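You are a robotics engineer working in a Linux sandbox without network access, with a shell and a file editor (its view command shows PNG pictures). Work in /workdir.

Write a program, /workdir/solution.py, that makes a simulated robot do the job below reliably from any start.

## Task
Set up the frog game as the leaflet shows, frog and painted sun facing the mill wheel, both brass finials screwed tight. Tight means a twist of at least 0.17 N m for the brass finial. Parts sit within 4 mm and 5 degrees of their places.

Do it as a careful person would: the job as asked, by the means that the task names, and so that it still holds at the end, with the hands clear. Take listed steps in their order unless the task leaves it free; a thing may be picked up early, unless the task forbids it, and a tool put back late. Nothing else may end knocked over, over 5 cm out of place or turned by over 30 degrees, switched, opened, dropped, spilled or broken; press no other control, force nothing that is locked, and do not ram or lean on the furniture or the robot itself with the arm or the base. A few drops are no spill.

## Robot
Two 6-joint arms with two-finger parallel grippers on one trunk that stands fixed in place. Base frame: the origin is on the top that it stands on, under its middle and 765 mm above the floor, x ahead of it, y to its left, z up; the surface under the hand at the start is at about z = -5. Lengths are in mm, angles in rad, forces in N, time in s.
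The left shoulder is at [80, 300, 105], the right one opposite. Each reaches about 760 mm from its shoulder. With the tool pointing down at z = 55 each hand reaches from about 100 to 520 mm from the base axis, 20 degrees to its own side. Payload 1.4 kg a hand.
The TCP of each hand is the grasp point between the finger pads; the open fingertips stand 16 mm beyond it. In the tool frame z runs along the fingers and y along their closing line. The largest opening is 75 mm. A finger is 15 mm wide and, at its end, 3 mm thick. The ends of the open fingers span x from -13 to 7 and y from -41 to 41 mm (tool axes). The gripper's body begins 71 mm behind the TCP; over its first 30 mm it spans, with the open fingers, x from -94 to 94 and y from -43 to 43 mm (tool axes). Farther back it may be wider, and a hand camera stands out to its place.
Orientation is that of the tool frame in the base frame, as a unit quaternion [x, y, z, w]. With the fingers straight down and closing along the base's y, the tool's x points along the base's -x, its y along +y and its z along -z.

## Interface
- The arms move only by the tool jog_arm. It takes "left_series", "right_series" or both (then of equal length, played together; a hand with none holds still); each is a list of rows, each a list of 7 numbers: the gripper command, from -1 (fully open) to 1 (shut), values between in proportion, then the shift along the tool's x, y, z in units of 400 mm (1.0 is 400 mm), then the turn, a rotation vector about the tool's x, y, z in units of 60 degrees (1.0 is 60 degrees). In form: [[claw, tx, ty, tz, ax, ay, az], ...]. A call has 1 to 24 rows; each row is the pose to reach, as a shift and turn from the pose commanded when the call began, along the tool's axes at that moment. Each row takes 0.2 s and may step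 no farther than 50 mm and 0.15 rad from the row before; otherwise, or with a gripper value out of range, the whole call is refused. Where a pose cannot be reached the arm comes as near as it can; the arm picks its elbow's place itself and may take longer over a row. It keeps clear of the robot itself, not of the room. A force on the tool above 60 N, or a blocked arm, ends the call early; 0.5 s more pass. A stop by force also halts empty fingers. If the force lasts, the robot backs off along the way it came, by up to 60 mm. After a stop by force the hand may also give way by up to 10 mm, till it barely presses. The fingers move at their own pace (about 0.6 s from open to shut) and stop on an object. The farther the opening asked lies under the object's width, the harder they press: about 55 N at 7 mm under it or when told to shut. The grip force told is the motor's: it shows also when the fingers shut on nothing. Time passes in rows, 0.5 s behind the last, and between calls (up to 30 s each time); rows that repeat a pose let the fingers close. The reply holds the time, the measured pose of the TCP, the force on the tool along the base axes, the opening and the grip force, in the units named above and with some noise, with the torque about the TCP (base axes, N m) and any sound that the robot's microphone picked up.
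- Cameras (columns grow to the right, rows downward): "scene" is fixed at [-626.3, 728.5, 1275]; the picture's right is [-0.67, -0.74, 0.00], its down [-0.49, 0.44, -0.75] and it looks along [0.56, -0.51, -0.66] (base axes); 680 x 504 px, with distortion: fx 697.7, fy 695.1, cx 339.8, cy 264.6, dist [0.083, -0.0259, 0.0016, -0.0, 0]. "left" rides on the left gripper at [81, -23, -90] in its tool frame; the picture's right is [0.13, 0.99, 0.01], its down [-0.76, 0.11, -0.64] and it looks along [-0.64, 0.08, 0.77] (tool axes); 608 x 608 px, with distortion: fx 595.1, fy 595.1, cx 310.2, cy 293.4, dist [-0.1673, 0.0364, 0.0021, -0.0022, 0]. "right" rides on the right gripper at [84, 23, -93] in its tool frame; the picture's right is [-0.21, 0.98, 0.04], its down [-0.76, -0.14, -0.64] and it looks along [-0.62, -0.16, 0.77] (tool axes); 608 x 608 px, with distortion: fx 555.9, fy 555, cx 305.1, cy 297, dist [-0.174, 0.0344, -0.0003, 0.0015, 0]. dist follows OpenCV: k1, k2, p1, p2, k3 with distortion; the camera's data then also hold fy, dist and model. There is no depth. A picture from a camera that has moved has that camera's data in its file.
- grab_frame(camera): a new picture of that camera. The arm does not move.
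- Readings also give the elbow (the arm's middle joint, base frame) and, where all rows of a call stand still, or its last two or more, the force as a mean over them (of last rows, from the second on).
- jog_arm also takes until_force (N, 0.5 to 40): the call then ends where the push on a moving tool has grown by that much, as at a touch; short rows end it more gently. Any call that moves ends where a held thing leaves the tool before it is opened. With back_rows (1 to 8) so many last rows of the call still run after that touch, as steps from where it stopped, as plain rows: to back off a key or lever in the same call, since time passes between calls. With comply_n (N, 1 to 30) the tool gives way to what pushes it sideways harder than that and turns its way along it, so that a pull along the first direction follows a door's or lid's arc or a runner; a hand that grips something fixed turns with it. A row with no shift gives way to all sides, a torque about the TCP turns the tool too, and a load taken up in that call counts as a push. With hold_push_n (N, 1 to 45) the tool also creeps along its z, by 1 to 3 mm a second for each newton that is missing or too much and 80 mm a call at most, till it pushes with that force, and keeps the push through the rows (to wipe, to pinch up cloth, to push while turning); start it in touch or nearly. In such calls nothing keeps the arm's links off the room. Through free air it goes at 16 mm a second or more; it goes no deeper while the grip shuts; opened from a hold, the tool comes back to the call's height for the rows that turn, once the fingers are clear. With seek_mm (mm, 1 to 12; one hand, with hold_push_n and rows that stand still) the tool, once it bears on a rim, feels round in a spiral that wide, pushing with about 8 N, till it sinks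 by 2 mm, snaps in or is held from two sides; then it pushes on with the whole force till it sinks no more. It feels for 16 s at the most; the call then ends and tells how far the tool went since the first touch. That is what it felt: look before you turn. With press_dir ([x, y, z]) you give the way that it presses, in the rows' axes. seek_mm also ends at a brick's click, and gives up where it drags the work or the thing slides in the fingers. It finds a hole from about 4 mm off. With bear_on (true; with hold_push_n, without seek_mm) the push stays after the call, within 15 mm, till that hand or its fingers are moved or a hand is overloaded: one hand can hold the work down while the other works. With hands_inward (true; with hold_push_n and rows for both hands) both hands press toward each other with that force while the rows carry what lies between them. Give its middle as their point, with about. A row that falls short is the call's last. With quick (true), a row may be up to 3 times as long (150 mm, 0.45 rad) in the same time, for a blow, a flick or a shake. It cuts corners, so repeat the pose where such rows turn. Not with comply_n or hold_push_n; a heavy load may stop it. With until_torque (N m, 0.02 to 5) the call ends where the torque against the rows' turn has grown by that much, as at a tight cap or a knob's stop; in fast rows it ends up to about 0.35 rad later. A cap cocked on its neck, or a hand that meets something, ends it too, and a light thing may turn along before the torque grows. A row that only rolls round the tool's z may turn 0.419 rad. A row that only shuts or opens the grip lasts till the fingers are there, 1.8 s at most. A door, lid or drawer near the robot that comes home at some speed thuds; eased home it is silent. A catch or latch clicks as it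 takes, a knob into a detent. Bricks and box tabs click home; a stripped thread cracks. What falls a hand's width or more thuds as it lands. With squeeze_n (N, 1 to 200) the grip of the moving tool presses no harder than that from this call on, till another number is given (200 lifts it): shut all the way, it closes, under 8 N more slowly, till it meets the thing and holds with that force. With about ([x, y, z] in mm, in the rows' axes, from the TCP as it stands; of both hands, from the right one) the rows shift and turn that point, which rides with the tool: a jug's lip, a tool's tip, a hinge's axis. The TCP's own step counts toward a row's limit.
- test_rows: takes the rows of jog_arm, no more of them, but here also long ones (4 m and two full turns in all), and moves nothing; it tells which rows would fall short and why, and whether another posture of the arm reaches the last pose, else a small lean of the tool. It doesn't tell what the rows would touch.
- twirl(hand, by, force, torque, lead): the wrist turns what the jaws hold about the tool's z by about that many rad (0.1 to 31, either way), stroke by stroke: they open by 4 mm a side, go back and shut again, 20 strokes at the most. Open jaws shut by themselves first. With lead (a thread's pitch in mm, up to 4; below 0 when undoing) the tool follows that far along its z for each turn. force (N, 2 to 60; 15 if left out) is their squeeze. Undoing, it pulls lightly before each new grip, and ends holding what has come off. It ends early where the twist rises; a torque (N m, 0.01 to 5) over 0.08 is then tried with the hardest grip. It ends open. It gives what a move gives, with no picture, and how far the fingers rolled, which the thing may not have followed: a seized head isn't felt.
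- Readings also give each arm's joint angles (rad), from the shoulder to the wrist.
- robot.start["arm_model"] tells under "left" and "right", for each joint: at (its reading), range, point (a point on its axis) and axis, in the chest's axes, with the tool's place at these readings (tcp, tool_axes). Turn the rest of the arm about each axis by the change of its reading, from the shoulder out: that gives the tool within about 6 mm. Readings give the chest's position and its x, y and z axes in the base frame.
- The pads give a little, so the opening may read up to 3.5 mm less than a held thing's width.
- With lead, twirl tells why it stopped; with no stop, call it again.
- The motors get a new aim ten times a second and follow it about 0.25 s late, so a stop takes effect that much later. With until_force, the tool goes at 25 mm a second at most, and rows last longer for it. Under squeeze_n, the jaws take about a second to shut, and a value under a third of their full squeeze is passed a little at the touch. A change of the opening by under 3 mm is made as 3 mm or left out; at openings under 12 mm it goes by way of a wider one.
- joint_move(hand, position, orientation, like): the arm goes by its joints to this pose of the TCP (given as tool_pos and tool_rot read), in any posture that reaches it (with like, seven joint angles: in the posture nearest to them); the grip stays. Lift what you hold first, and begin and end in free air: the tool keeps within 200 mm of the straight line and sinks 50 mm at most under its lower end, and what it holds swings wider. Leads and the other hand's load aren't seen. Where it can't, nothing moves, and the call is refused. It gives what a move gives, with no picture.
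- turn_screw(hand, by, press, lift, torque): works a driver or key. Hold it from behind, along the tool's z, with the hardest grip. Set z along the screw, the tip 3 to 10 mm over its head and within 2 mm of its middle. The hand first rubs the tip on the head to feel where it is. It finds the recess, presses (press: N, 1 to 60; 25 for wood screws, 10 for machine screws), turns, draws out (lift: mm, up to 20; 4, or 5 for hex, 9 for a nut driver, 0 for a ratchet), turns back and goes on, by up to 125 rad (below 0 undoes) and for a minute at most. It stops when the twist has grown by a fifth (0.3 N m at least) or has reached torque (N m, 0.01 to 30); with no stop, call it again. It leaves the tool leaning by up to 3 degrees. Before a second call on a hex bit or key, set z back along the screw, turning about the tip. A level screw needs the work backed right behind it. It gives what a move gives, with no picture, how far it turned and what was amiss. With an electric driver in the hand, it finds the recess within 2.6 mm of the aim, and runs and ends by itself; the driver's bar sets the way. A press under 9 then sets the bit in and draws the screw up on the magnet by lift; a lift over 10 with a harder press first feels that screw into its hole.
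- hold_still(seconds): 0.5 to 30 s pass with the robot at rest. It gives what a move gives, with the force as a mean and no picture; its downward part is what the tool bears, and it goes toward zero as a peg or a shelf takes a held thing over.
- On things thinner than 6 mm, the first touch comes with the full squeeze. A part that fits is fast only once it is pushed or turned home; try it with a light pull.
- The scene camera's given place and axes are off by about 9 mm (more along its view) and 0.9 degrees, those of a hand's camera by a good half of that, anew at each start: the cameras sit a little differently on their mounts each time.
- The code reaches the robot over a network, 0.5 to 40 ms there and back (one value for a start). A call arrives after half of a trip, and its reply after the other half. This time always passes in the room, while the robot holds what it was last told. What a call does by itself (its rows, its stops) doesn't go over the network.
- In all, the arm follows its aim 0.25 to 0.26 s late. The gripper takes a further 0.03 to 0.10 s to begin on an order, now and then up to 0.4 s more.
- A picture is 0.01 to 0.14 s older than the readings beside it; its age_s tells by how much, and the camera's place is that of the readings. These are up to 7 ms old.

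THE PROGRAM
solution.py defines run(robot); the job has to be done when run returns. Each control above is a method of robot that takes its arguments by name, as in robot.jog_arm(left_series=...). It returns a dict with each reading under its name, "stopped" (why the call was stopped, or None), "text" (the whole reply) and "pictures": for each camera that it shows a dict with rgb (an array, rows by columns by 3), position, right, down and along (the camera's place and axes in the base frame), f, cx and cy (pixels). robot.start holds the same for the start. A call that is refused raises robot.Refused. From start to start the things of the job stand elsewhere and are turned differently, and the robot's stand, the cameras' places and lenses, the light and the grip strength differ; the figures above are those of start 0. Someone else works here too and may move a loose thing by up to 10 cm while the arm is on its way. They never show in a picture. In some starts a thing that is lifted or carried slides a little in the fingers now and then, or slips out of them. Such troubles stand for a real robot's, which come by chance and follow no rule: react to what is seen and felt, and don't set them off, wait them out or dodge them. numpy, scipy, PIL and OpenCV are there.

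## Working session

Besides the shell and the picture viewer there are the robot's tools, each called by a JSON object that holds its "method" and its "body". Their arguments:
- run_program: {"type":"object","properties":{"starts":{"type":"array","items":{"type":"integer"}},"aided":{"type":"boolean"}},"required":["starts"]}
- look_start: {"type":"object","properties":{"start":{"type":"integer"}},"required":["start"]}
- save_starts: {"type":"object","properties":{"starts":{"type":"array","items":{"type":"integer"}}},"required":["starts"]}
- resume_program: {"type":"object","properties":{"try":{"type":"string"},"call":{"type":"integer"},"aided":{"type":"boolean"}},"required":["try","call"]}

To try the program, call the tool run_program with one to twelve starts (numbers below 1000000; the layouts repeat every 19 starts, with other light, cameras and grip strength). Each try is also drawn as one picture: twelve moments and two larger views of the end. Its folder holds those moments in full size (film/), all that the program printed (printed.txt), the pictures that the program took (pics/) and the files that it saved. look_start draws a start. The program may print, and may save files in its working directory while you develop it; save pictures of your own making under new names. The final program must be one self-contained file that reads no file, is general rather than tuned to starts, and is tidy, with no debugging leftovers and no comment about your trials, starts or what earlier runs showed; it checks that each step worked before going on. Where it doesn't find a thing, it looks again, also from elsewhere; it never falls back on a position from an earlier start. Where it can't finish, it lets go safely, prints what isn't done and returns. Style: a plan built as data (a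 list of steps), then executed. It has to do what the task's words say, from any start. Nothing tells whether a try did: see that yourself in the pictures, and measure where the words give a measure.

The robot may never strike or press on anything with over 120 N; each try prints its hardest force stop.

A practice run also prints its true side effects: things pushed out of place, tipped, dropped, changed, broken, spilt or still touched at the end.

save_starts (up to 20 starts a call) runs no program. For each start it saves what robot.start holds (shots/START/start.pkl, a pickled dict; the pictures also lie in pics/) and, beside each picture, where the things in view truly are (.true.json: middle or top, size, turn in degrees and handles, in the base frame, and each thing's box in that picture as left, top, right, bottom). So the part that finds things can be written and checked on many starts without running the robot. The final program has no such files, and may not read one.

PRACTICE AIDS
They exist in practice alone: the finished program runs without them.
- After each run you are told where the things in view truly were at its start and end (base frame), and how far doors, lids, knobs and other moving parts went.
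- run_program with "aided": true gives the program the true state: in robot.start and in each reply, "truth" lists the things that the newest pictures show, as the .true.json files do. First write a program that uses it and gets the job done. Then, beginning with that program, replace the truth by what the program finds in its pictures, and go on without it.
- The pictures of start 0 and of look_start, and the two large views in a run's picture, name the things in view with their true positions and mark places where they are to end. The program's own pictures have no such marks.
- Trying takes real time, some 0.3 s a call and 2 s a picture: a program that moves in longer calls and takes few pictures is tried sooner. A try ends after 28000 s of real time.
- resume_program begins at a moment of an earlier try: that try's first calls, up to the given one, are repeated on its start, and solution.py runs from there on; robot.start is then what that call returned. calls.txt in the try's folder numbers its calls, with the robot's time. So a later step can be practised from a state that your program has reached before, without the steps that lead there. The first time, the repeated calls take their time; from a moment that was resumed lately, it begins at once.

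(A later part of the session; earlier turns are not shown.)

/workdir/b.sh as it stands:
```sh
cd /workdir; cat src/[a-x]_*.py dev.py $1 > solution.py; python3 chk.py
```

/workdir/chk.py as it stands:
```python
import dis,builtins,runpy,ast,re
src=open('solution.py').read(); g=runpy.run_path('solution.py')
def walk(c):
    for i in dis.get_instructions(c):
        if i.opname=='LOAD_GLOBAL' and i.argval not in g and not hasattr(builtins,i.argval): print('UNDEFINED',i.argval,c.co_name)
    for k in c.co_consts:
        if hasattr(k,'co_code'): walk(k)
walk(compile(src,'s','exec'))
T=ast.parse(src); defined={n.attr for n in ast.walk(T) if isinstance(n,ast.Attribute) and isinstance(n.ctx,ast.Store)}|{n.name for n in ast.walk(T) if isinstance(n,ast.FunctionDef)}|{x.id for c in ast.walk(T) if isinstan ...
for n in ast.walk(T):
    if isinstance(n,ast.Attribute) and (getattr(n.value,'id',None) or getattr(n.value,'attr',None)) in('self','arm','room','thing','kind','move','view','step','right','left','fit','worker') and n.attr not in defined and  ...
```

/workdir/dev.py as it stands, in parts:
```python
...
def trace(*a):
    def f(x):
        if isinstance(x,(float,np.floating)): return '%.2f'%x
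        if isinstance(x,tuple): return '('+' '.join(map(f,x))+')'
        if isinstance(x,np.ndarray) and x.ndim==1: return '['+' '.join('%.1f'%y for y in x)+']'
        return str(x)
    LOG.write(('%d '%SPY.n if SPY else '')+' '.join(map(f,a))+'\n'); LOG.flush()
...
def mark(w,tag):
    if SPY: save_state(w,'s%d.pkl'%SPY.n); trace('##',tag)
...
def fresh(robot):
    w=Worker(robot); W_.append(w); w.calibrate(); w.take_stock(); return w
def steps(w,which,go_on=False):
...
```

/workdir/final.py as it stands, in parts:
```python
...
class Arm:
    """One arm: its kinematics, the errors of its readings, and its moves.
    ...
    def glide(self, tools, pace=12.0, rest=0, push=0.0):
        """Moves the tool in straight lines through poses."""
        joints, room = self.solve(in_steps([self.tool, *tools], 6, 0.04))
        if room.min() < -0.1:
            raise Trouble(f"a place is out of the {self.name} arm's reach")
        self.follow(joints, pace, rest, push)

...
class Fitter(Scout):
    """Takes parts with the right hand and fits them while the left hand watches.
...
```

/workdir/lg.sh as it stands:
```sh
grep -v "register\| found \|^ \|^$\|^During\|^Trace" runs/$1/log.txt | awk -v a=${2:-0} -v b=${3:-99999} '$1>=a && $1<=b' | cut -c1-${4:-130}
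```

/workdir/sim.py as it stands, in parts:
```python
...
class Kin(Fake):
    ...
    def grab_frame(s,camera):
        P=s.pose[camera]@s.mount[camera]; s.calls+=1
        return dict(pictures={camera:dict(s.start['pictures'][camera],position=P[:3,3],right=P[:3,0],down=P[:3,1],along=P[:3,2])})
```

{"method": "run_program", "body": {"starts": [1010,1011,1012,1013,1014,1015,1016,1017,1018]}}

```text
start 1010: the simulator could not run this start; take another

start 1011: the program ran to its end; ended at 2582 s after 1284 calls; force stops 0; side effects: none; picture: runs/065_start1011/film.png
truly, at the start (base frame, mm): frog game cabinet middle [377.0, -324.0, 31.0], turned -98.0 degrees; grooved post middle [222.0, -103.0, 79.0], turned -90.0 degrees; side fence middle [290.0, 18.0, 65.0], turned -90.0 degrees; mill fork middle [256.0, -498.0, 34.0], turned 171.0 degrees; arched bridge middle [52.0, -636.0, 25.0], turned -123.0 degrees; grooved post middle [362.0, -102.0, 79.0], turned 90.0 degrees; side fence middle [291.0, -42.0, 65.0], turned -90.0 degrees; mill fork middle [267.0, -561.0, 35.0], turned -107.0 degrees; arched bridge middle [272.0, -598.0, 17.0], turned 21.0 degrees; sun panel middle [290.0, 78.0, 78.0], turned -180.0 degrees; mill wheel middle [392.0, -625.0, 25.0], turned -133.0 degrees; brass frog middle [172.0, -403.0, 35.0], turned 5.0 degrees; brass finial middle [459.0, -547.0, 13.0], turned 84.0 degrees; brass finial middle [374.0, -709.0, 25.0], turned 55.0 degrees; crown capper middle [422.0, 381.0, 185.0], turned -8.0 degrees; frog board middle [253.0, -589.0, 17.0], turned -98.0 degrees
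truly, at the end (base frame, mm): frog game cabinet middle [377.0, -324.0, 31.0], turned -98.0 degrees; grooved post middle [468.0, -464.0, 103.0], turned 172.0 degrees; side fence middle [416.0, -203.0, 104.0], turned -98.0 degrees; mill fork middle [290.0, -339.0, 73.0], turned -98.0 degrees; arched bridge middle [305.0, -233.0, 75.0], turned 82.0 degrees; grooved post middle [504.0, -216.0, 103.0], turned 81.0 degrees; side fence middle [380.0, -451.0, 104.0], turned -98.0 degrees; mill fork middle [297.0, -286.0, 73.0], turned -98.0 degrees; arched bridge middle [282.0, -391.0, 75.0], turned -98.0 degrees; sun panel middle [486.0, -341.0, 125.0], turned -98.0 degrees; mill wheel middle [294.0, -313.0, 86.0], turned 82.0 degrees; brass frog middle [374.0, -324.0, 82.0], turned -98.0 degrees; brass finial middle [504.0, -216.0, 178.0], turned 87.0 degrees; brass finial middle [468.0, -464.0, 178.0], turned 99.0 degrees; crown capper middle [422.0, 381.0, 185.0], turned -8.0 degrees; fence board middle [291.0, -12.0, 20.0], turned -90.0 degrees
truly, parts that move: capper bell slides from 0 (shut) to 20 (open) mm: -0 at the start, -0 to -0 on the way, -0 at the end
The frog game is set up.

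start 1012: the program ran to its end; ended at 2457 s after 1259 calls; force stops 0; side effects: none; picture: runs/065_start1012/film.png
truly, at the start (base frame, mm): frog game cabinet middle [441.0, -208.0, 29.0], turned -92.0 degrees; grooved post middle [265.0, 7.0, 77.0], turned 87.0 degrees; side fence middle [340.0, 124.0, 63.0], turned -93.0 degrees; mill fork middle [359.0, -395.0, 33.0], turned -92.0 degrees; arched bridge middle [136.0, -536.0, 23.0], turned -110.0 degrees; grooved post middle [405.0, 1.0, 77.0], turned -88.0 degrees; side fence middle [337.0, 64.0, 63.0], turned -93.0 degrees; arched bridge middle [314.0, -601.0, 15.0], turned -153.0 degrees; sun panel middle [343.0, 184.0, 76.0], turned 177.0 degrees; mill wheel middle [455.0, -513.0, 23.0], turned 138.0 degrees; brass frog middle [309.0, -403.0, 41.0], turned 174.0 degrees; brass finial middle [188.0, -378.0, 23.0], turned -100.0 degrees; brass finial middle [413.0, -382.0, 23.0], turned -24.0 degrees; unsealed sauce bottle middle [589.0, 276.0, 105.0], turned 25.0 degrees; frog board middle [346.0, -484.0, 15.0], turned -92.0 degrees; crown capper middle [410.0, 499.0, 183.0], turned -2.0 degrees
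truly, at the end (base frame, mm): frog game cabinet middle [441.0, -208.0, 29.0], turned -92.0 degrees; grooved post middle [547.0, -336.0, 101.0], turned -3.0 degrees; side fence middle [466.0, -83.0, 102.0], turned -92.0 degrees; mill fork middle [355.0, -232.0, 71.0], turned -92.0 degrees; arched bridge middle [353.0, -284.0, 73.0], turned -92.0 degrees; grooved post middle [555.0, -86.0, 101.0], turned -93.0 degrees; side fence middle [457.0, -333.0, 102.0], turned -92.0 degrees; mill fork middle [357.0, -178.0, 71.0], turned -92.0 degrees; arched bridge middle [359.0, -125.0, 73.0], turned 88.0 degrees; sun panel middle [551.0, -212.0, 123.0], turned -92.0 degrees; mill wheel middle [357.0, -206.0, 84.0], turned -92.0 degrees; brass frog middle [438.0, -208.0, 80.0], turned -92.0 degrees; brass finial middle [547.0, -336.0, 176.0], turned -115.0 degrees; brass finial middle [555.0, -86.0, 176.0], turned -77.0 degrees; capper bell middle [410.0, 484.0, 264.0], slid to -0.0 (shut 0.0, open 20.0); crown capper middle [410.0, 499.0, 183.0], turned -2.0 degrees
truly, parts that move: capper bell slides from 0 (shut) to 20 (open) mm: -0 at the start, -0 to -0 on the way, -0 at the end; capper lever turns from -80 (shut) to 20 (open) degrees: -80 at the start, -80 to -80 on the way, -80 at the end
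The frog game is set up.

start 1013: the program ran to its end; ended at 4506 s after 2192 calls; force stops 0; side effects: none; picture: runs/065_start1013/film.png
truly, at the start (base frame, mm): frog game cabinet middle [431.0, -278.0, 28.0], turned -89.0 degrees; grooved post middle [243.0, -93.0, 75.0], turned 95.0 degrees; side fence middle [302.0, 32.0, 61.0], turned -85.0 degrees; mill fork middle [336.0, -469.0, 31.0], turned 113.0 degrees; arched bridge middle [174.0, -666.0, 10.0], turned -164.0 degrees; grooved post middle [382.0, -82.0, 75.0], turned -1.0 degrees; side fence middle [307.0, -27.0, 61.0], turned -85.0 degrees; mill fork middle [362.0, -530.0, 32.0], turned -89.0 degrees; arched bridge middle [403.0, -589.0, 14.0], turned -89.0 degrees; sun panel middle [298.0, 92.0, 74.0], turned -175.0 degrees; mill wheel middle [386.0, -674.0, 21.0], turned 176.0 degrees; brass frog middle [251.0, -386.0, 28.0], turned 157.0 degrees; brass finial middle [476.0, -649.0, 22.0], turned 42.0 degrees; brass finial middle [453.0, -509.0, 22.0], turned 78.0 degrees; unsealed sauce bottle middle [511.0, 216.0, 104.0], turned 42.0 degrees; crown capper middle [362.0, 426.0, 182.0], turned 1.0 degrees
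truly, at the end (base frame, mm): frog game cabinet middle [433.0, -278.0, 28.0], turned -89.0 degrees; grooved post middle [546.0, -401.0, 99.0], turned 91.0 degrees; side fence middle [451.0, -152.0, 100.0], turned -89.0 degrees; mill fork middle [349.0, -307.0, 70.0], turned 91.0 degrees; arched bridge middle [346.0, -200.0, 71.0], turned 91.0 degrees; grooved post middle [540.0, -151.0, 99.0], turned 1.0 degrees; side fence middle [457.0, -403.0, 100.0], turned -89.0 degrees; mill fork middle [348.0, -253.0, 70.0], turned -89.0 degrees; arched bridge middle [350.0, -360.0, 71.0], turned 91.0 degrees; sun panel middle [543.0, -276.0, 121.0], turned -89.0 degrees; mill wheel middle [349.0, -279.0, 83.0], turned 91.0 degrees; brass frog middle [430.0, -278.0, 78.0], turned -89.0 degrees; brass finial middle [575.0, -301.0, 10.0], turned -164.0 degrees; brass finial middle [546.0, -401.0, 175.0], turned 49.0 degrees; crown capper middle [362.0, 426.0, 182.0], turned 1.0 degrees; capper lever middle [361.0, 441.0, 503.0], turned to -80.0 degrees (shut -80.0, open 20.0)
truly, parts that move: capper bell slides from 0 (shut) to 20 (open) mm: -0 at the start, -0 to -0 on the way, -0 at the end; capper lever turns from -80 (shut) to 20 (open) degrees: -80 at the start, -80 to -80 on the way, -80 at the end
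Stopped: the finial is not where it was.
Not done: the left finial, screwed tight

start 1014: the program ran to its end; ended at 3148 s after 1507 calls; force stops 0; side effects: sp wheel on the floor; picture: runs/065_start1014/film.png
truly, at the start (base frame, mm): frog game cabinet middle [451.0, -186.0, 27.0], turned -86.0 degrees; grooved post middle [274.0, 9.0, 75.0], turned 96.0 degrees; side fence middle [330.0, 136.0, 61.0], turned -84.0 degrees; mill fork middle [391.0, -381.0, 31.0], turned -95.0 degrees; arched bridge middle [253.0, -611.0, 13.0], turned -159.0 degrees; grooved post middle [414.0, 25.0, 75.0], turned 2.0 degrees; side fence middle [337.0, 77.0, 61.0], turned -84.0 degrees; mill fork middle [396.0, -441.0, 31.0], turned -95.0 degrees; arched bridge middle [405.0, -496.0, 13.0], turned -85.0 degrees; sun panel middle [324.0, 196.0, 74.0], turned -174.0 degrees; mill wheel middle [505.0, -570.0, 21.0], turned 165.0 degrees; brass frog middle [343.0, -593.0, 39.0], turned -127.0 degrees; brass finial middle [541.0, -477.0, 21.0], turned 175.0 degrees; brass finial middle [532.0, -417.0, 21.0], turned -178.0 degrees; unsealed sauce bottle middle [581.0, 368.0, 104.0], turned -12.0 degrees; fence board middle [334.0, 106.0, 16.0], turned -84.0 degrees
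truly, at the end (base frame, mm): frog game cabinet middle [451.0, -186.0, 27.0], turned -86.0 degrees; grooved post middle [274.0, 9.0, 75.0], turned 96.0 degrees; side fence middle [330.0, 136.0, 61.0], turned -84.0 degrees; mill fork middle [368.0, -220.0, 69.0], turned -85.0 degrees; arched bridge middle [245.0, -606.0, 13.0], turned -160.0 degrees; grooved post middle [414.0, 25.0, 75.0], turned 2.0 degrees; side fence middle [337.0, 77.0, 61.0], turned -84.0 degrees; mill fork middle [364.0, -166.0, 69.0], turned -86.0 degrees; arched bridge middle [398.0, -494.0, 13.0], turned -86.0 degrees; sun panel middle [324.0, 196.0, 74.0], turned -174.0 degrees; brass frog middle [448.0, -186.0, 78.0], turned -86.0 degrees; brass finial middle [535.0, -476.0, 21.0], turned 174.0 degrees; brass finial middle [526.0, -416.0, 21.0], turned -179.0 degrees; capper bell middle [343.0, 497.0, 262.0], slid to -0.0 (shut 0.0, open 20.0); crown capper middle [342.0, 512.0, 181.0], turned 4.0 degrees; frog board middle [382.0, -469.0, 13.0], turned -86.0 degrees
truly, parts that move: capper bell slides from 0 (shut) to 20 (open) mm: -0 at the start, -0 to -0 on the way, -0 at the end
Stopped: a wheel is not to be found.
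Not done: the mill wheel; the right bridge; the left bridge; the right post; the left post; the panel, its sun facing the mill wheel; the right fence; the left fence; the right finial, screwed tight; the left finial, screwed tight

start 1015: the program ran to its end; ended at 2873 s after 1473 calls; force stops 0; side effects: none; picture: runs/065_start1015/film.png
truly, at the start (base frame, mm): frog game cabinet middle [448.0, -241.0, 27.0], turned -89.0 degrees; grooved post middle [298.0, -33.0, 74.0], turned 4.0 degrees; side fence middle [347.0, 97.0, 60.0], turned -81.0 degrees; mill fork middle [375.0, -432.0, 31.0], turned -89.0 degrees; arched bridge middle [187.0, -637.0, 9.0], turned -34.0 degrees; grooved post middle [436.0, -10.0, 74.0], turned 6.0 degrees; side fence middle [357.0, 38.0, 60.0], turned -81.0 degrees; mill fork middle [376.0, -492.0, 31.0], turned -89.0 degrees; arched bridge middle [442.0, -514.0, 13.0], turned 41.0 degrees; sun panel middle [338.0, 156.0, 73.0], turned 9.0 degrees; mill wheel middle [470.0, -596.0, 21.0], turned -125.0 degrees; brass frog middle [295.0, -519.0, 38.0], turned 56.0 degrees; brass finial middle [245.0, -416.0, 21.0], turned -5.0 degrees; brass finial middle [531.0, -536.0, 21.0], turned -42.0 degrees; unsealed sauce bottle middle [532.0, 306.0, 103.0], turned 54.0 degrees; crown capper middle [384.0, 463.0, 181.0], turned 1.0 degrees
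truly, at the end (base frame, mm): frog game cabinet middle [448.0, -241.0, 27.0], turned -89.0 degrees; grooved post middle [560.0, -365.0, 98.0], turned 1.0 degrees; side fence middle [467.0, -115.0, 99.0], turned -89.0 degrees; mill fork middle [364.0, -269.0, 69.0], turned -89.0 degrees; arched bridge middle [364.0, -322.0, 70.0], turned 91.0 degrees; grooved post middle [556.0, -115.0, 98.0], turned 1.0 degrees; side fence middle [470.0, -366.0, 99.0], turned -90.0 degrees; mill fork middle [363.0, -215.0, 69.0], turned -89.0 degrees; arched bridge middle [362.0, -162.0, 70.0], turned 91.0 degrees; sun panel middle [558.0, -240.0, 120.0], turned -89.0 degrees; mill wheel middle [363.0, -243.0, 82.0], turned -89.0 degrees; brass frog middle [445.0, -241.0, 77.0], turned -89.0 degrees; brass finial middle [560.0, -365.0, 174.0], turned 78.0 degrees; brass finial middle [556.0, -115.0, 174.0], turned 2.0 degrees; frog board middle [367.0, -523.0, 12.0], turned -89.0 degrees
truly, parts that move: capper bell slides from 0 (shut) to 20 (open) mm: -0 at the start, -0 to -0 on the way, -0 at the end
The frog game is set up.

start 1016: the program ran to its end; ended at 2464 s after 1257 calls; force stops 0; side effects: none; picture: runs/065_start1016/film.png
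truly, at the start (base frame, mm): frog game cabinet middle [440.0, -316.0, 22.0], turned -93.0 degrees; grooved post middle [297.0, -83.0, 69.0], turned 86.0 degrees; side fence middle [374.0, 32.0, 55.0], turned -94.0 degrees; mill fork middle [357.0, -503.0, 26.0], turned -93.0 degrees; arched bridge middle [207.0, -724.0, 15.0], turned 170.0 degrees; grooved post middle [437.0, -92.0, 69.0], turned 86.0 degrees; side fence middle [370.0, -28.0, 55.0], turned -93.0 degrees; mill fork middle [326.0, -566.0, 25.0], turned -103.0 degrees; arched bridge middle [327.0, -615.0, 8.0], turned 135.0 degrees; sun panel middle [378.0, 92.0, 68.0], turned 176.0 degrees; mill wheel middle [539.0, -646.0, 6.0], turned -86.0 degrees; brass frog middle [246.0, -417.0, 20.0], turned 121.0 degrees; brass finial middle [503.0, -500.0, 16.0], turned 80.0 degrees; brass finial middle [456.0, -587.0, 16.0], turned -157.0 degrees; crown capper middle [416.0, 391.0, 176.0], turned -3.0 degrees; capper bell middle [416.0, 376.0, 256.0], slid to -0.0 (shut 0.0, open 20.0)
truly, at the end (base frame, mm): frog game cabinet middle [441.0, -316.0, 22.0], turned -92.0 degrees; grooved post middle [546.0, -446.0, 93.0], turned 87.0 degrees; side fence middle [467.0, -192.0, 94.0], turned -92.0 degrees; mill fork middle [355.0, -340.0, 64.0], turned -92.0 degrees; arched bridge middle [359.0, -233.0, 65.0], turned -92.0 degrees; grooved post middle [556.0, -196.0, 93.0], turned 88.0 degrees; side fence middle [456.0, -442.0, 94.0], turned -92.0 degrees; mill fork middle [357.0, -286.0, 64.0], turned -92.0 degrees; arched bridge middle [353.0, -393.0, 65.0], turned 88.0 degrees; sun panel middle [551.0, -321.0, 115.0], turned -92.0 degrees; mill wheel middle [357.0, -313.0, 76.0], turned 88.0 degrees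; brass frog middle [438.0, -316.0, 72.0], turned -92.0 degrees; brass finial middle [546.0, -446.0, 169.0], turned 36.0 degrees; brass finial middle [556.0, -196.0, 169.0], turned -150.0 degrees; capper bell middle [416.0, 376.0, 256.0], slid to -0.0 (shut 0.0, open 20.0); crown capper middle [416.0, 391.0, 176.0], turned -3.0 degrees
truly, parts that move: capper bell slides from 0 (shut) to 20 (open) mm: -0 at the start, -0 to -0 on the way, -0 at the end
The frog game is set up.

start 1017: the program ran to its end; ended at 2629 s after 1302 calls; force stops 0; side effects: none; picture: runs/065_start1017/film.png
truly, at the start (base frame, mm): frog game cabinet middle [404.0, -251.0, 30.0], turned -94.0 degrees; grooved post middle [273.0, -46.0, 78.0], turned -91.0 degrees; side fence middle [344.0, 73.0, 64.0], turned -91.0 degrees; mill fork middle [315.0, -435.0, 34.0], turned -86.0 degrees; arched bridge middle [121.0, -635.0, 24.0], turned 140.0 degrees; grooved post middle [413.0, -48.0, 78.0], turned -176.0 degrees; side fence middle [343.0, 13.0, 64.0], turned -91.0 degrees; mill fork middle [311.0, -495.0, 34.0], turned -94.0 degrees; arched bridge middle [251.0, -641.0, 16.0], turned 138.0 degrees; sun panel middle [345.0, 133.0, 77.0], turned -1.0 degrees; mill wheel middle [302.0, -552.0, 24.0], turned -94.0 degrees; brass frog middle [247.0, -422.0, 42.0], turned 112.0 degrees; brass finial middle [403.0, -590.0, 24.0], turned 21.0 degrees; brass finial middle [123.0, -450.0, 19.0], turned 99.0 degrees; crown capper middle [402.0, 456.0, 184.0], turned -4.0 degrees; unsealed sauce bottle middle [552.0, 213.0, 106.0], turned -37.0 degrees
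truly, at the end (base frame, mm): frog game cabinet middle [404.0, -251.0, 30.0], turned -94.0 degrees; grooved post middle [505.0, -384.0, 102.0], turned 176.0 degrees; side fence middle [434.0, -128.0, 103.0], turned -94.0 degrees; mill fork middle [318.0, -272.0, 72.0], turned -94.0 degrees; arched bridge middle [325.0, -165.0, 74.0], turned -94.0 degrees; grooved post middle [523.0, -135.0, 102.0], turned 175.0 degrees; side fence middle [416.0, -377.0, 103.0], turned -94.0 degrees; mill fork middle [322.0, -218.0, 72.0], turned -94.0 degrees; arched bridge middle [314.0, -324.0, 74.0], turned -94.0 degrees; sun panel middle [514.0, -260.0, 124.0], turned -94.0 degrees; mill wheel middle [320.0, -244.0, 85.0], turned -94.0 degrees; brass frog middle [401.0, -251.0, 81.0], turned -94.0 degrees; brass finial middle [523.0, -135.0, 177.0], turned 47.0 degrees; brass finial middle [505.0, -384.0, 177.0], turned -36.0 degrees; frog board middle [296.0, -521.0, 16.0], turned -95.0 degrees; fence board middle [344.0, 43.0, 19.0], turned -91.0 degrees
truly, parts that move: capper bell slides from 0 (shut) to 20 (open) mm: -0 at the start, -0 to -0 on the way, -0 at the end
The frog game is set up.

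start 1018: the program ran to its end; ended at 2398 s after 1187 calls; force stops 0; side effects: none; picture: runs/065_start1018/film.png
truly, at the start (base frame, mm): frog game cabinet middle [424.0, -223.0, 21.0], turned -90.0 degrees; grooved post middle [263.0, -29.0, 69.0], turned 9.0 degrees; side fence middle [324.0, 95.0, 55.0], turned -86.0 degrees; mill fork middle [360.0, -429.0, 25.0], turned -88.0 degrees; arched bridge middle [161.0, -589.0, 15.0], turned 88.0 degrees; grooved post middle [403.0, -20.0, 69.0], turned 90.0 degrees; side fence middle [328.0, 35.0, 55.0], turned -86.0 degrees; mill fork middle [362.0, -511.0, 24.0], turned -7.0 degrees; arched bridge middle [307.0, -439.0, 7.0], turned -91.0 degrees; sun panel middle [331.0, 147.0, 65.0], turned 178.0 degrees; mill wheel middle [485.0, -604.0, 15.0], turned -96.0 degrees; brass frog middle [356.0, -573.0, 33.0], turned -106.0 degrees; brass finial middle [502.0, -424.0, 15.0], turned -60.0 degrees; brass finial middle [225.0, -403.0, 15.0], turned -132.0 degrees; unsealed sauce bottle middle [554.0, 317.0, 97.0], turned -55.0 degrees; crown capper middle [378.0, 482.0, 175.0], turned 0.0 degrees
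truly, at the end (base frame, mm): frog game cabinet middle [425.0, -223.0, 21.0], turned -90.0 degrees; grooved post middle [535.0, -348.0, 93.0], turned -1.0 degrees; side fence middle [446.0, -97.0, 94.0], turned -90.0 degrees; mill fork middle [341.0, -250.0, 63.0], turned -90.0 degrees; arched bridge middle [341.0, -142.0, 65.0], turned -91.0 degrees; grooved post middle [536.0, -98.0, 93.0], turned 89.0 degrees; side fence middle [446.0, -348.0, 94.0], turned -90.0 degrees; mill fork middle [341.0, -196.0, 63.0], turned 90.0 degrees; arched bridge middle [340.0, -303.0, 65.0], turned 90.0 degrees; sun panel middle [535.0, -223.0, 115.0], turned -90.0 degrees; mill wheel middle [341.0, -223.0, 76.0], turned -90.0 degrees; brass frog middle [423.0, -223.0, 72.0], turned -90.0 degrees; brass finial middle [536.0, -98.0, 168.0], turned -86.0 degrees; brass finial middle [535.0, -348.0, 168.0], turned -41.0 degrees; capper bell middle [378.0, 467.0, 256.0], slid to -0.0 (shut 0.0, open 20.0); crown capper middle [378.0, 482.0, 175.0], turned 0.0 degrees
truly, parts that move: capper bell slides from 0 (shut) to 20 (open) mm: -0 at the start, -0 to -0 on the way, -0 at the end
The frog game is set up.
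```

```bash
cd /workdir; cat > pv.py <<'E'
import sys,glob,cv2,numpy as np,json
def pics(t):
    F=sorted(glob.glob(f'/workdir/runs/{t}/pics/*.png'),key=lambda f:int(f.split('/')[-1].split('_')[0])); F=[f for f in F if '/000_' not in f]
    C=[l.split() for l in open(f'/workdir/runs/{t}/calls.txt')]; C=[(int(c[0]),float(c[1])) for c in C if c[-1]=='grab_frame']
    return list(zip(C[::-1],F[::-1]))[::-1],len(C),len(F)
if __name__=='__main__':
    t=sys.argv[1]; P,a,b=pics(t)
    if len(sys.argv)==2:
        print(a,b); print(' '.join('%d%s'%(c[0],'L' if 'left' in f else '') for c,f in P)); sys.exit()
    size=int(sys.argv[2]); ims=[]
    for r in sys.argv[3:]:
        a,b=map(int,(r.split('-')*2)[:2])
        for c,f in P:
            if a<=c[0]<=b:
                j=json.load(open(f[:-3]+'json')); up=j['right'][2],j['down'][2]; k=int(round(np.arctan2(up[0],-up[1])/(np.pi/2)))%4
                im=cv2.resize(np.rot90(cv2.imread(f),k).copy(),(size,size),interpolation=cv2.INTER_AREA); cv2.putText(im,'%d%s %.0fs'%(c[0],'L' if 'left' in f else '',c[1]),(4,18),0,.6,(0,255,0),2); ims.append(im)
    n=min(len(ims),1500//size)
    while len(ims)%n: ims.append(0*ims[0])
    cv2.imwrite('/workdir/v/a.png',np.vstack([np.hstack(ims[k:k+n]) for k in range(0,len(ims),n)]))
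E
python3 pv.py 065_start1014 | cut -c1-1500; ls runs/065_start1014/pics | head -3; cat runs/065_start1014/pics/000_left.json | head -c 400
```

```text
616 616
7 10L 13L 16L 19L 21L 23L 25L 27L 29L 33 36 39 42 44 46 48 50 52 54 56 58 60 62 65 68 70 72 74 77 80 82 84 86 88 92 94 96 98 101 103 105 107 109 112 114 117 119 121 123 126 128 130 132 135 137 139 143 146 149 151 153 155 157 160 163 167 178L 181L 182 188 189L 199 200L 204 206 210 213 223L 226L 227 235 236L 238 239L 243 244L 248 249L 251 252L 263 264L 268 270 273 277 285L 288L 289 296 297L 299 300L 304 305L 307 308L 311 312L 323 324L 328 331 335 337 339 341 344 346 348 350 352 354 356 358 360 363 365 367 369 372 374 376 378 380 383 385 387 389 391 393 395 398 401 403 405 407 409 413 417 420 422 424 426 428 430 432 434 437 439 441 443 446 448 450 452 454 457 459 461 463 465 468 470 472 474 476 478 480 482 484 486 488 490 492 495 497 500 503 505 508 510 513 515 518 520 524 526 529 532 535 537 540 542 544 547 550 552 554 556 558 561 563 565 567 569 571 573 576 578 580 582 584 586 589 591 593 595 598 601 603 605 608 610 612 615 617 619 623 625 628 630 632 635 637 641 643 645 649 651 654 656 658 660 663 665 667 671 673 675 677 680 682 685 687 689 691 693 695 697 699 701 705 707 709 711 713 715 717 719 722 724 726 728 731 733 735 737 742 745 748 750 752 755 759 761 764 766 768 770 773 775 777 781 783 785 787 790 793 795 797 799 803 805 808 811 813 815 818 820 822 824 826 828 830 832 834 837 839 841 844 846 850 852 854 857 859 862 864 866 869 871 873 875 877 879 881 884 886 889 891 893 895 897 899 901 903 905 907 911 913 915 917 919 921 923 926 928 930 932 934 936 938 940 942 944 947
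000_left.json
000_left.png
000_right.json
{"position": [324.8, 277.4, 210.1], "right": [-0.222, 0.9738, -0.049], "down": [0.7852, 0.2083, 0.5832], "along": [0.5781, 0.091, -0.8109], "f": 565.9, "cx": 298.6, "cy": 315.1, "fy": 564.2, "dist": [-0.186, 0.0538, 0.0008, 0.001, 0], "model": "radial", "age_s": 0.031}
```

View /workdir/runs/065_start1014/film.png

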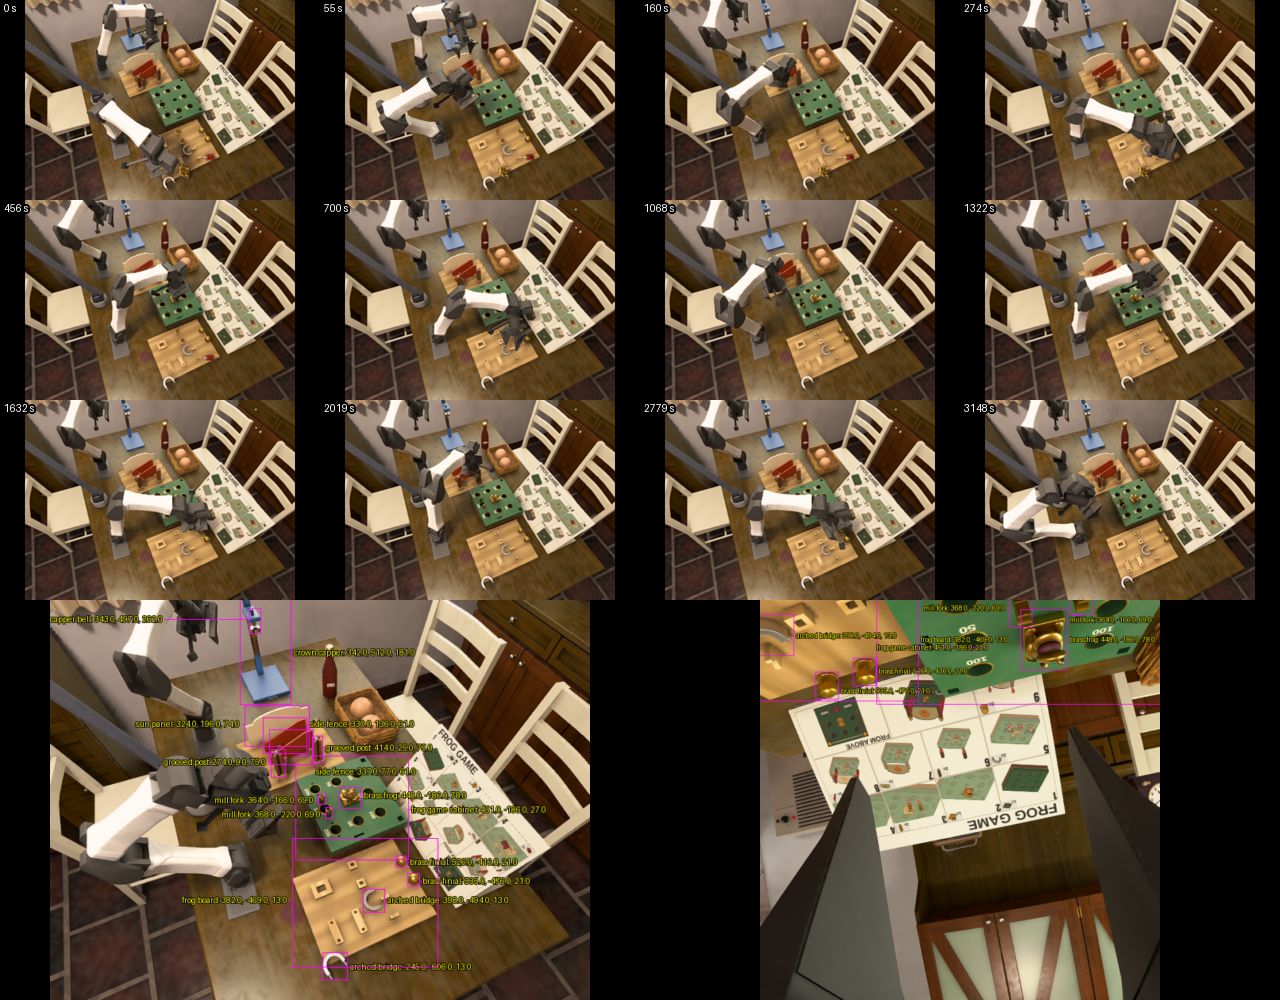

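```bash
cd /workdir && python3 pv.py 065_start1014 370 204-213 268-277 328-335; awk '$1>=200 && $1<=290{printf "%s(%.1f%s) ",$1,$2-p,($4=="grab_frame"?"g":"")}{p=$2}' runs/065_start1014/calls.txt
```

```text
200(0.1g) 201(5.4) 202(1.5) 203(2.4) 204(0.0g) 205(3.9) 206(0.0g) 207(4.6) 208(4.5) 209(1.3) 210(0.1g) 211(5.1) 212(2.6) 213(0.0g) 214(2.0) 215(1.0) 216(1.7) 217(4.5) 218(1.3) 219(2.6) 220(3.4) 221(5.2) 222(1.8) 223(0.0g) 224(4.7) 225(3.7) 226(0.0g) 227(0.1g) 228(4.8) 229(3.6) 230(0.7) 231(0.9) 232(2.5) 233(2.6) 234(2.5) 235(0.0g) 236(0.1g) 237(3.0) 238(0.0g) 239(0.1g) 240(2.7) 241(2.5) 242(2.6) 243(0.0g) 244(0.0g) 245(2.7) 246(2.5) 247(2.6) 248(0.0g) 249(0.0g) 250(2.7) 251(0.1g) 252(0.0g) 253(1.5) 254(0.7) 255(0.9) 256(1.2) 257(0.9) 258(2.5) 259(2.5) 260(0.7) 261(1.0) 262(1.3) 263(0.0g) 264(0.1g) 265(5.0) 266(1.9) 267(2.2) 268(0.0g) 269(4.3) 270(0.0g) 271(4.0) 272(3.3) 273(0.0g) 274(5.2) 275(0.9) 276(2.5) 277(0.1g) 278(2.0) 279(0.9) 280(1.8) 281(2.5) 282(3.8) 283(5.2) 284(2.5) 285(0.0g) 286(4.7) 287(0.9) 288(0.0g) 289(0.1g) 290(4.9) 
```

View /workdir/v/a.png

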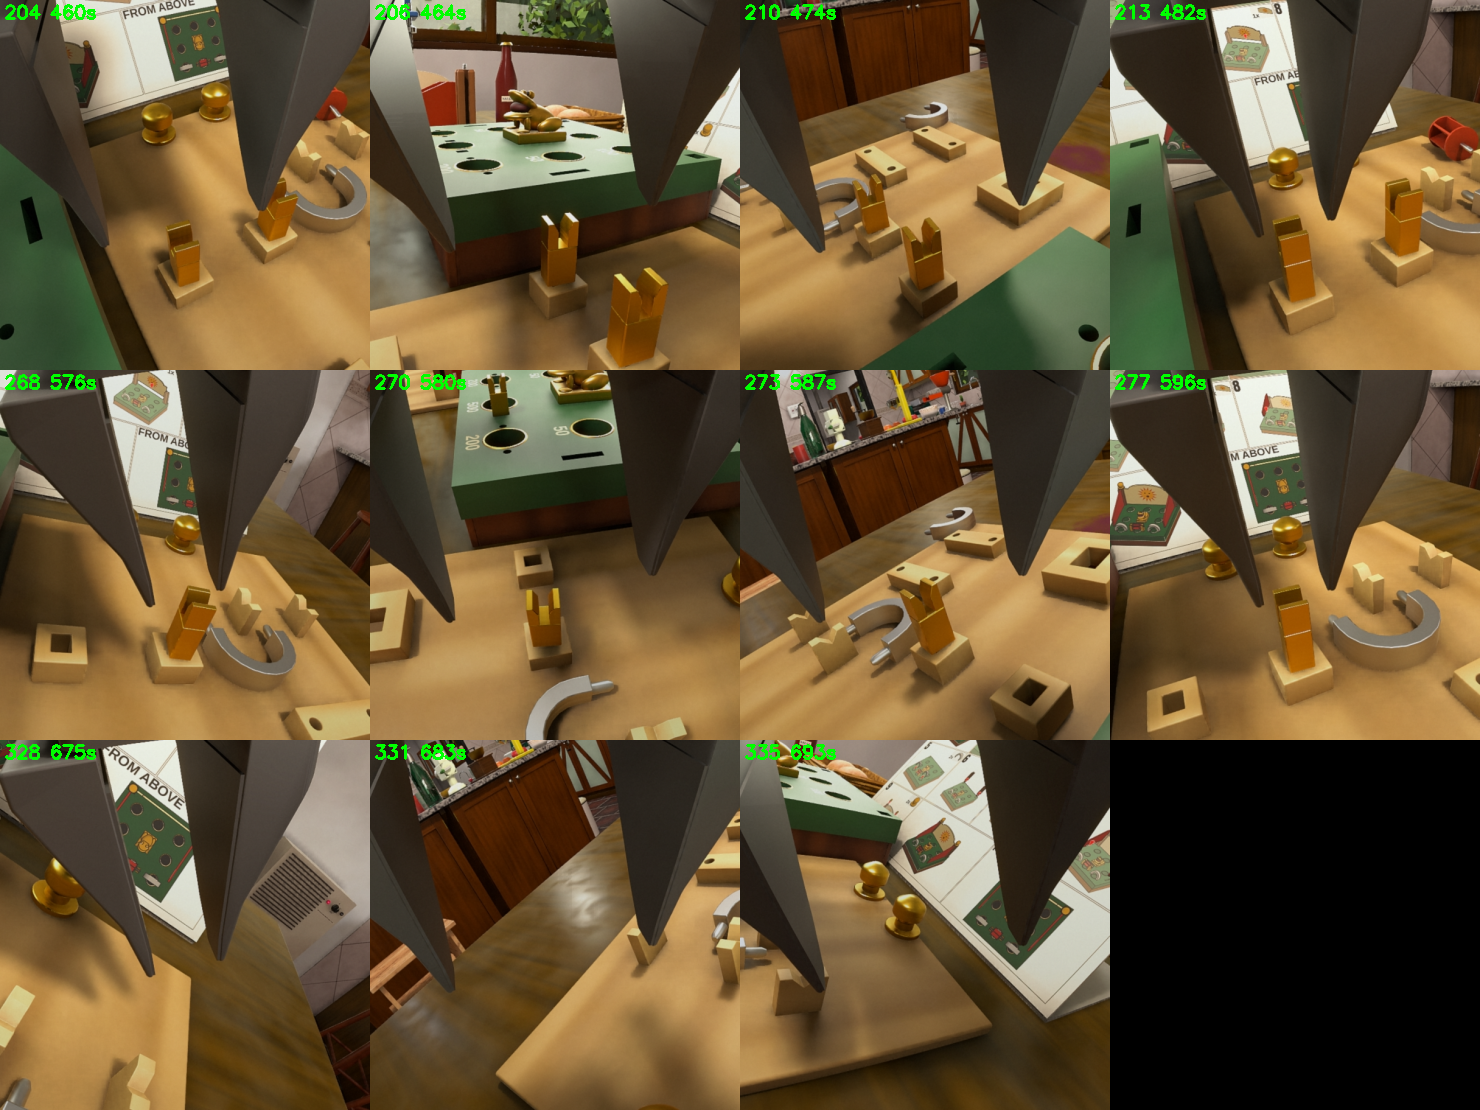

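```bash
cd /workdir && python3 - <<'E'
import glob,re,numpy as np,collections
D=collections.defaultdict(list)
for f in sorted(glob.glob('runs/0[5-6]*/log.txt')):
    k=None
    for l in open(f):
        w=l.split()
        if len(w)>2 and w[1]=='take': k=w[2]; D[k].append([f[5:-8],w[0],[],None])
        if len(w)>2 and w[1]=='shut' and k: D[k][-1][3]=l[l.index('['):].strip()
        if len(w)>2 and w[1]=='lift' and k: D[k][-1][2].append([float(x) for x in l[l.index('[')+1:l.index(']')].split()])
for k in ('fork','frog','bridge','wheel','finial','post'):
    L=[d for d in D[k] if d[2]]; z=np.array([d[2][0] for d in L]); print(k,len(L),'first lift mean',z.mean(0).round(1),'sd',z.std(0).round(1),'pulls',collections.Counter(len(d[2]) for d in L))
    if k in('fork','bridge'):
        for d in L:
            if len(d[2])>1: print('   ',d)
E
python3 pv.py 065_start1013 | tr ' ' '\n' | awk '$1+0>930 && $1+0<1400' | tr '\n' ' '
```

```text
fork 111 first lift mean [-0.9  0.3 -2.5] sd [0.6 0.4 1. ] pulls Counter({1: 111})
frog 92 first lift mean [-1.4  1.6 -5.6] sd [1.9 2.4 4.1] pulls Counter({1: 72, 3: 8, 4: 6, 2: 3, 5: 2, 6: 1})
bridge 186 first lift mean [-0.5  0.3 -1.6] sd [0.6 0.7 1.2] pulls Counter({1: 186})
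wheel 66 first lift mean [-0.7  0.3 -2.3] sd [0.6 0.5 2.1] pulls Counter({1: 64, 2: 2})
finial 85 first lift mean [-2.1  1.2 -4.6] sd [1.2 1.1 2.3] pulls Counter({1: 74, 2: 11})
post 100 first lift mean [-0.9 -0.4 -2.4] sd [0.8 0.7 2.1] pulls Counter({1: 98, 2: 2})
932 933L 937 938L 949 951 955 959 1087 1089 1092 1096 1098 1101 1103 1107 1117 1119 1121 1124 1126 1128 1130 1133 1135 1137 1140 1143 1145 1148 1150 1152 1155 1158 1161 1164 1166 1169 1171 1173 1175 1177 1179 1182 1184 1186 1189 1192 1195 1198 1200 1203 1205 1207 1209 1211 1214 1217 1219 1222 1225 1227 1230 1234 1236 1238 1240 1243 1245 1247 1250 1252 1254 1256 1258 1260 1262 1265 1267 1270 1272 1274 1276 1278 1280 1282 1285 1287 1291 1293 1296 1299 1302 1304 1306 1308 1310 1312 1315 1318 1321 1325 1327 1329 1331 1334 1336 1339 1342 1344 1346 1349 1351 1353 1356 1358 1361 1363 1365 1367 1369 1372 1375 1378 1381 1384 1387 1390 1393 1395 1397 1399 
```

View /workdir/runs/065_start1013/film.png

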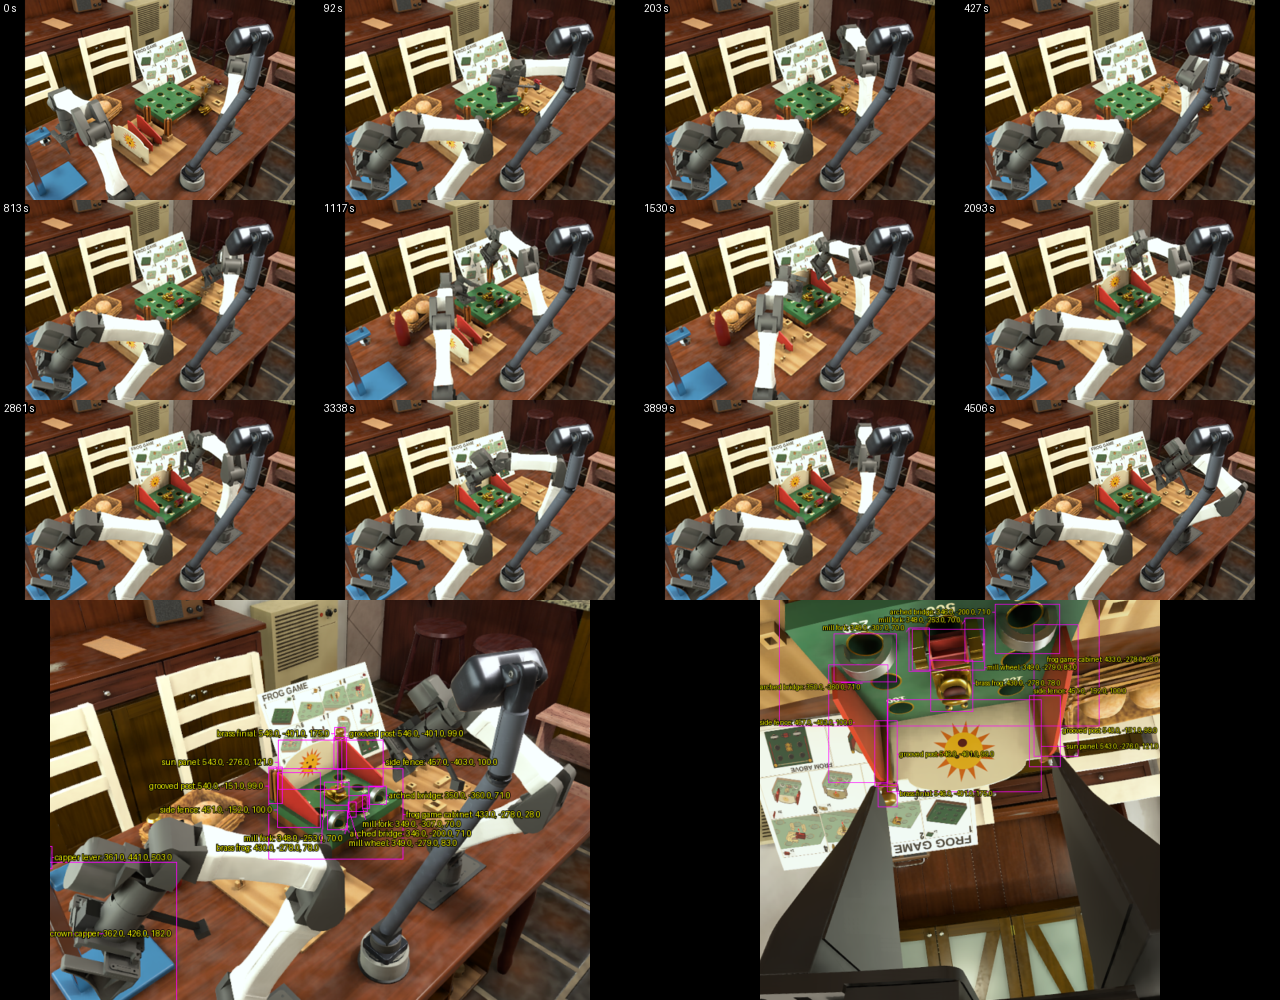

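```bash
cd /workdir && python3 pv.py 065_start1013 370 1098-1124; awk '$1>=1100 && $1<=1120{printf "%s(%.1f%s) ",$1,$2-p,($4=="grab_frame"?"g":"")}{p=$2}' runs/065_start1013/calls.txt; python3 - <<'E'
from pv import *
for c,f in pics('065_start1013')[0]:
    if 1103<=c[0]<=1119: j=json.load(open(f[:-3]+'json')); print(c,j['position'],j['along'])
E
for x in "043_start30 583" "043_start30 617" "043_start32 218" "043_start38 917" "047_start53 470" "050_start64 399" "050_start64 499" "051_start90 419" "051_start92 428" "053_start87 307"; do set -- $x; echo "== $x"; sh lg.sh $1 $(($2-5)) $2 70 | tail -5 | grep -v LOST | tr '\n' '|'; echo; done
```

```text
1100(0.9) 1101(0.0g) 1102(4.1) 1103(0.0g) 1104(6.1) 1105(0.8) 1106(2.5) 1107(0.0g) 1108(2.1) 1109(1.0) 1110(1.5) 1111(2.6) 1112(5.3) 1113(0.8) 1114(0.9) 1115(1.4) 1116(0.9) 1117(0.4g) 1118(4.4) 1119(0.0g) 1120(3.2) (1103, 2205.4) [410.4, -697.5, 170.9] [0.49, 0.4298, -0.7584]
(1107, 2214.8) [403.6, -520.9, 77.3] [0.4395, -0.8888, -0.1297]
(1117, 2231.7) [440.7, -300.7, 284.6] [0.8684, -0.4806, 0.1221]
(1119, 2236.1) [377.9, -370.5, 296.6] [0.6751, 0.1547, -0.7213]
== 043_start30 583
579  take panel 6 0.94 305.29 [0.2 -0.9 -0.0]|581   shut 5.40 [2.3 1.0 -1.1]|582   lift 0 [-1.3 1.0 -14.6]|583 ! stopped in row 17 (right hand): the held thing left the tool; th|
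== 043_start30 617
613  take panel 6 0.89 194.27 [-1.1 0.3 0.8]|615   shut 5.40 [2.1 -0.5 0.6]|616   lift 0 [-2.1 1.7 -15.0]|617 ! stopped in row 8 (right hand): the held thing left the tool; the|
== 043_start32 218
216   lift 0 [-0.7 0.2 -3.2]|217   weight 1.05 11.50|217 ## held|218 ! stopped in row 4 (right hand): the held thing left the tool; the|
== 043_start38 917
915   lift 0 [-1.1 0.2 -1.2]|916   weight 0.55 24.80|916 ## held|917 ! stopped in row 6 (right hand): the held thing left the tool; the|
== 047_start53 470
467   shut 12.20 [0.5 2.0 -2.1]|468   lift 0 [-1.0 0.4 -1.1]|469   weight 0.80 12.20|470 ! stopped in row 5 (right hand): the held thing left the tool; the|
== 050_start64 399
396   shut 12.10 [-1.0 2.5 -4.0]|397   lift 0 [-0.4 0.1 -3.2]|398   weight 0.40 12.10|399 ! stopped in row 15 (right hand): the held thing left the tool; th|
== 050_start64 499
498   weight 0.81 57.00|498 ## held|499 ! stopped in row 5 (right hand): the held thing left the tool; the|499 AGAIN the bridge has slipped out of the fingers|
== 051_start90 419
418   weight 0.20 29.60|418 ## held|419 ! stopped in row 6 (right hand): the held thing left the tool; the|419 AGAIN the wheel has slipped out of the fingers|
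== 051_start92 428
427   weight 0.32 11.90|427 ## held|428 ! stopped in row 13 (right hand): the held thing left the tool; th|428 AGAIN the bridge has slipped out of the fingers|
== 053_start87 307
306   weight 0.73 11.60|306 ## held|307 ! stopped in row 4 (right hand): the held thing left the tool; the|307 AGAIN the fork has slipped out of the fingers|
```

View /workdir/v/a.png

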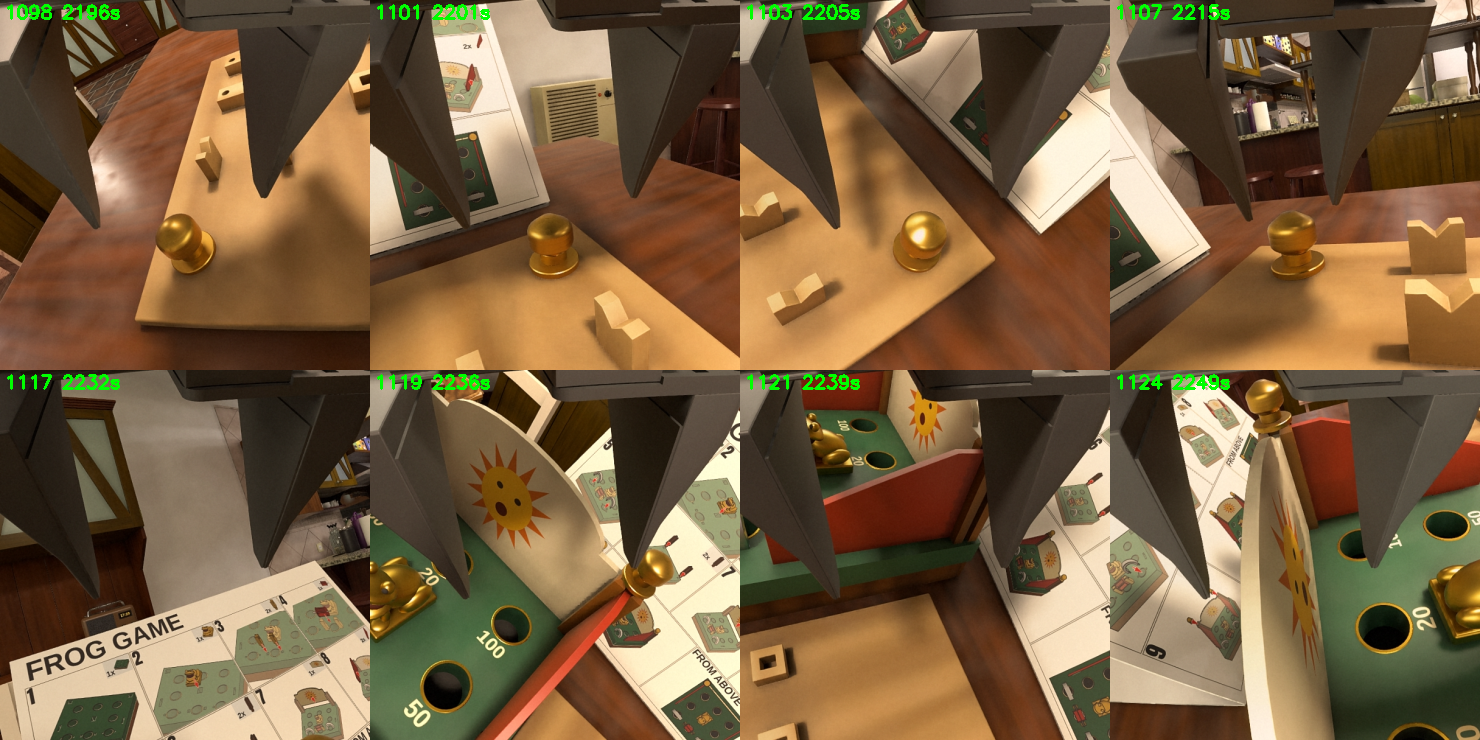

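```bash
cd /workdir && cp final.py final_v1.py && cp -r src src_v1 && cat > ex23.py <<'E'
def tell(w,tag,names=('fork','wheel','frog board')):
    T=SPY.grab_frame(camera='scene')['truth']
    trace('TRUTH',tag,[(t['name'][-5:],np.round(t['centre'],1).tolist(),t.get('yaw'),t.get('tilt')) for t in T if any(n in t['name'] for n in names)])
def main(robot):
    w=fresh(robot); steps(w,[0]); real=Fitter.lift; glide=Arm.glide
    def lift(self):
        mark(self,'gripped'); tell(w,'gripped')
        def g(a,*x,**k): glide(a,*x,**k); tell(w,'glided')
        Arm.glide=g
        try: return real(self)
        finally: Arm.glide=glide; tell(w,'lifted')
    Fitter.lift=lift
    steps(w,[1])
E
sed -i 's/w=fresh(robot); steps(w,\[0\]); real/w=fresh(robot); w.carry_out(PLAN[0]); real/' ex23.py; sh b.sh ex23.py
```

```text
ATTR? min 1383
ATTR? min 1016
ATTR? clip 1384
```

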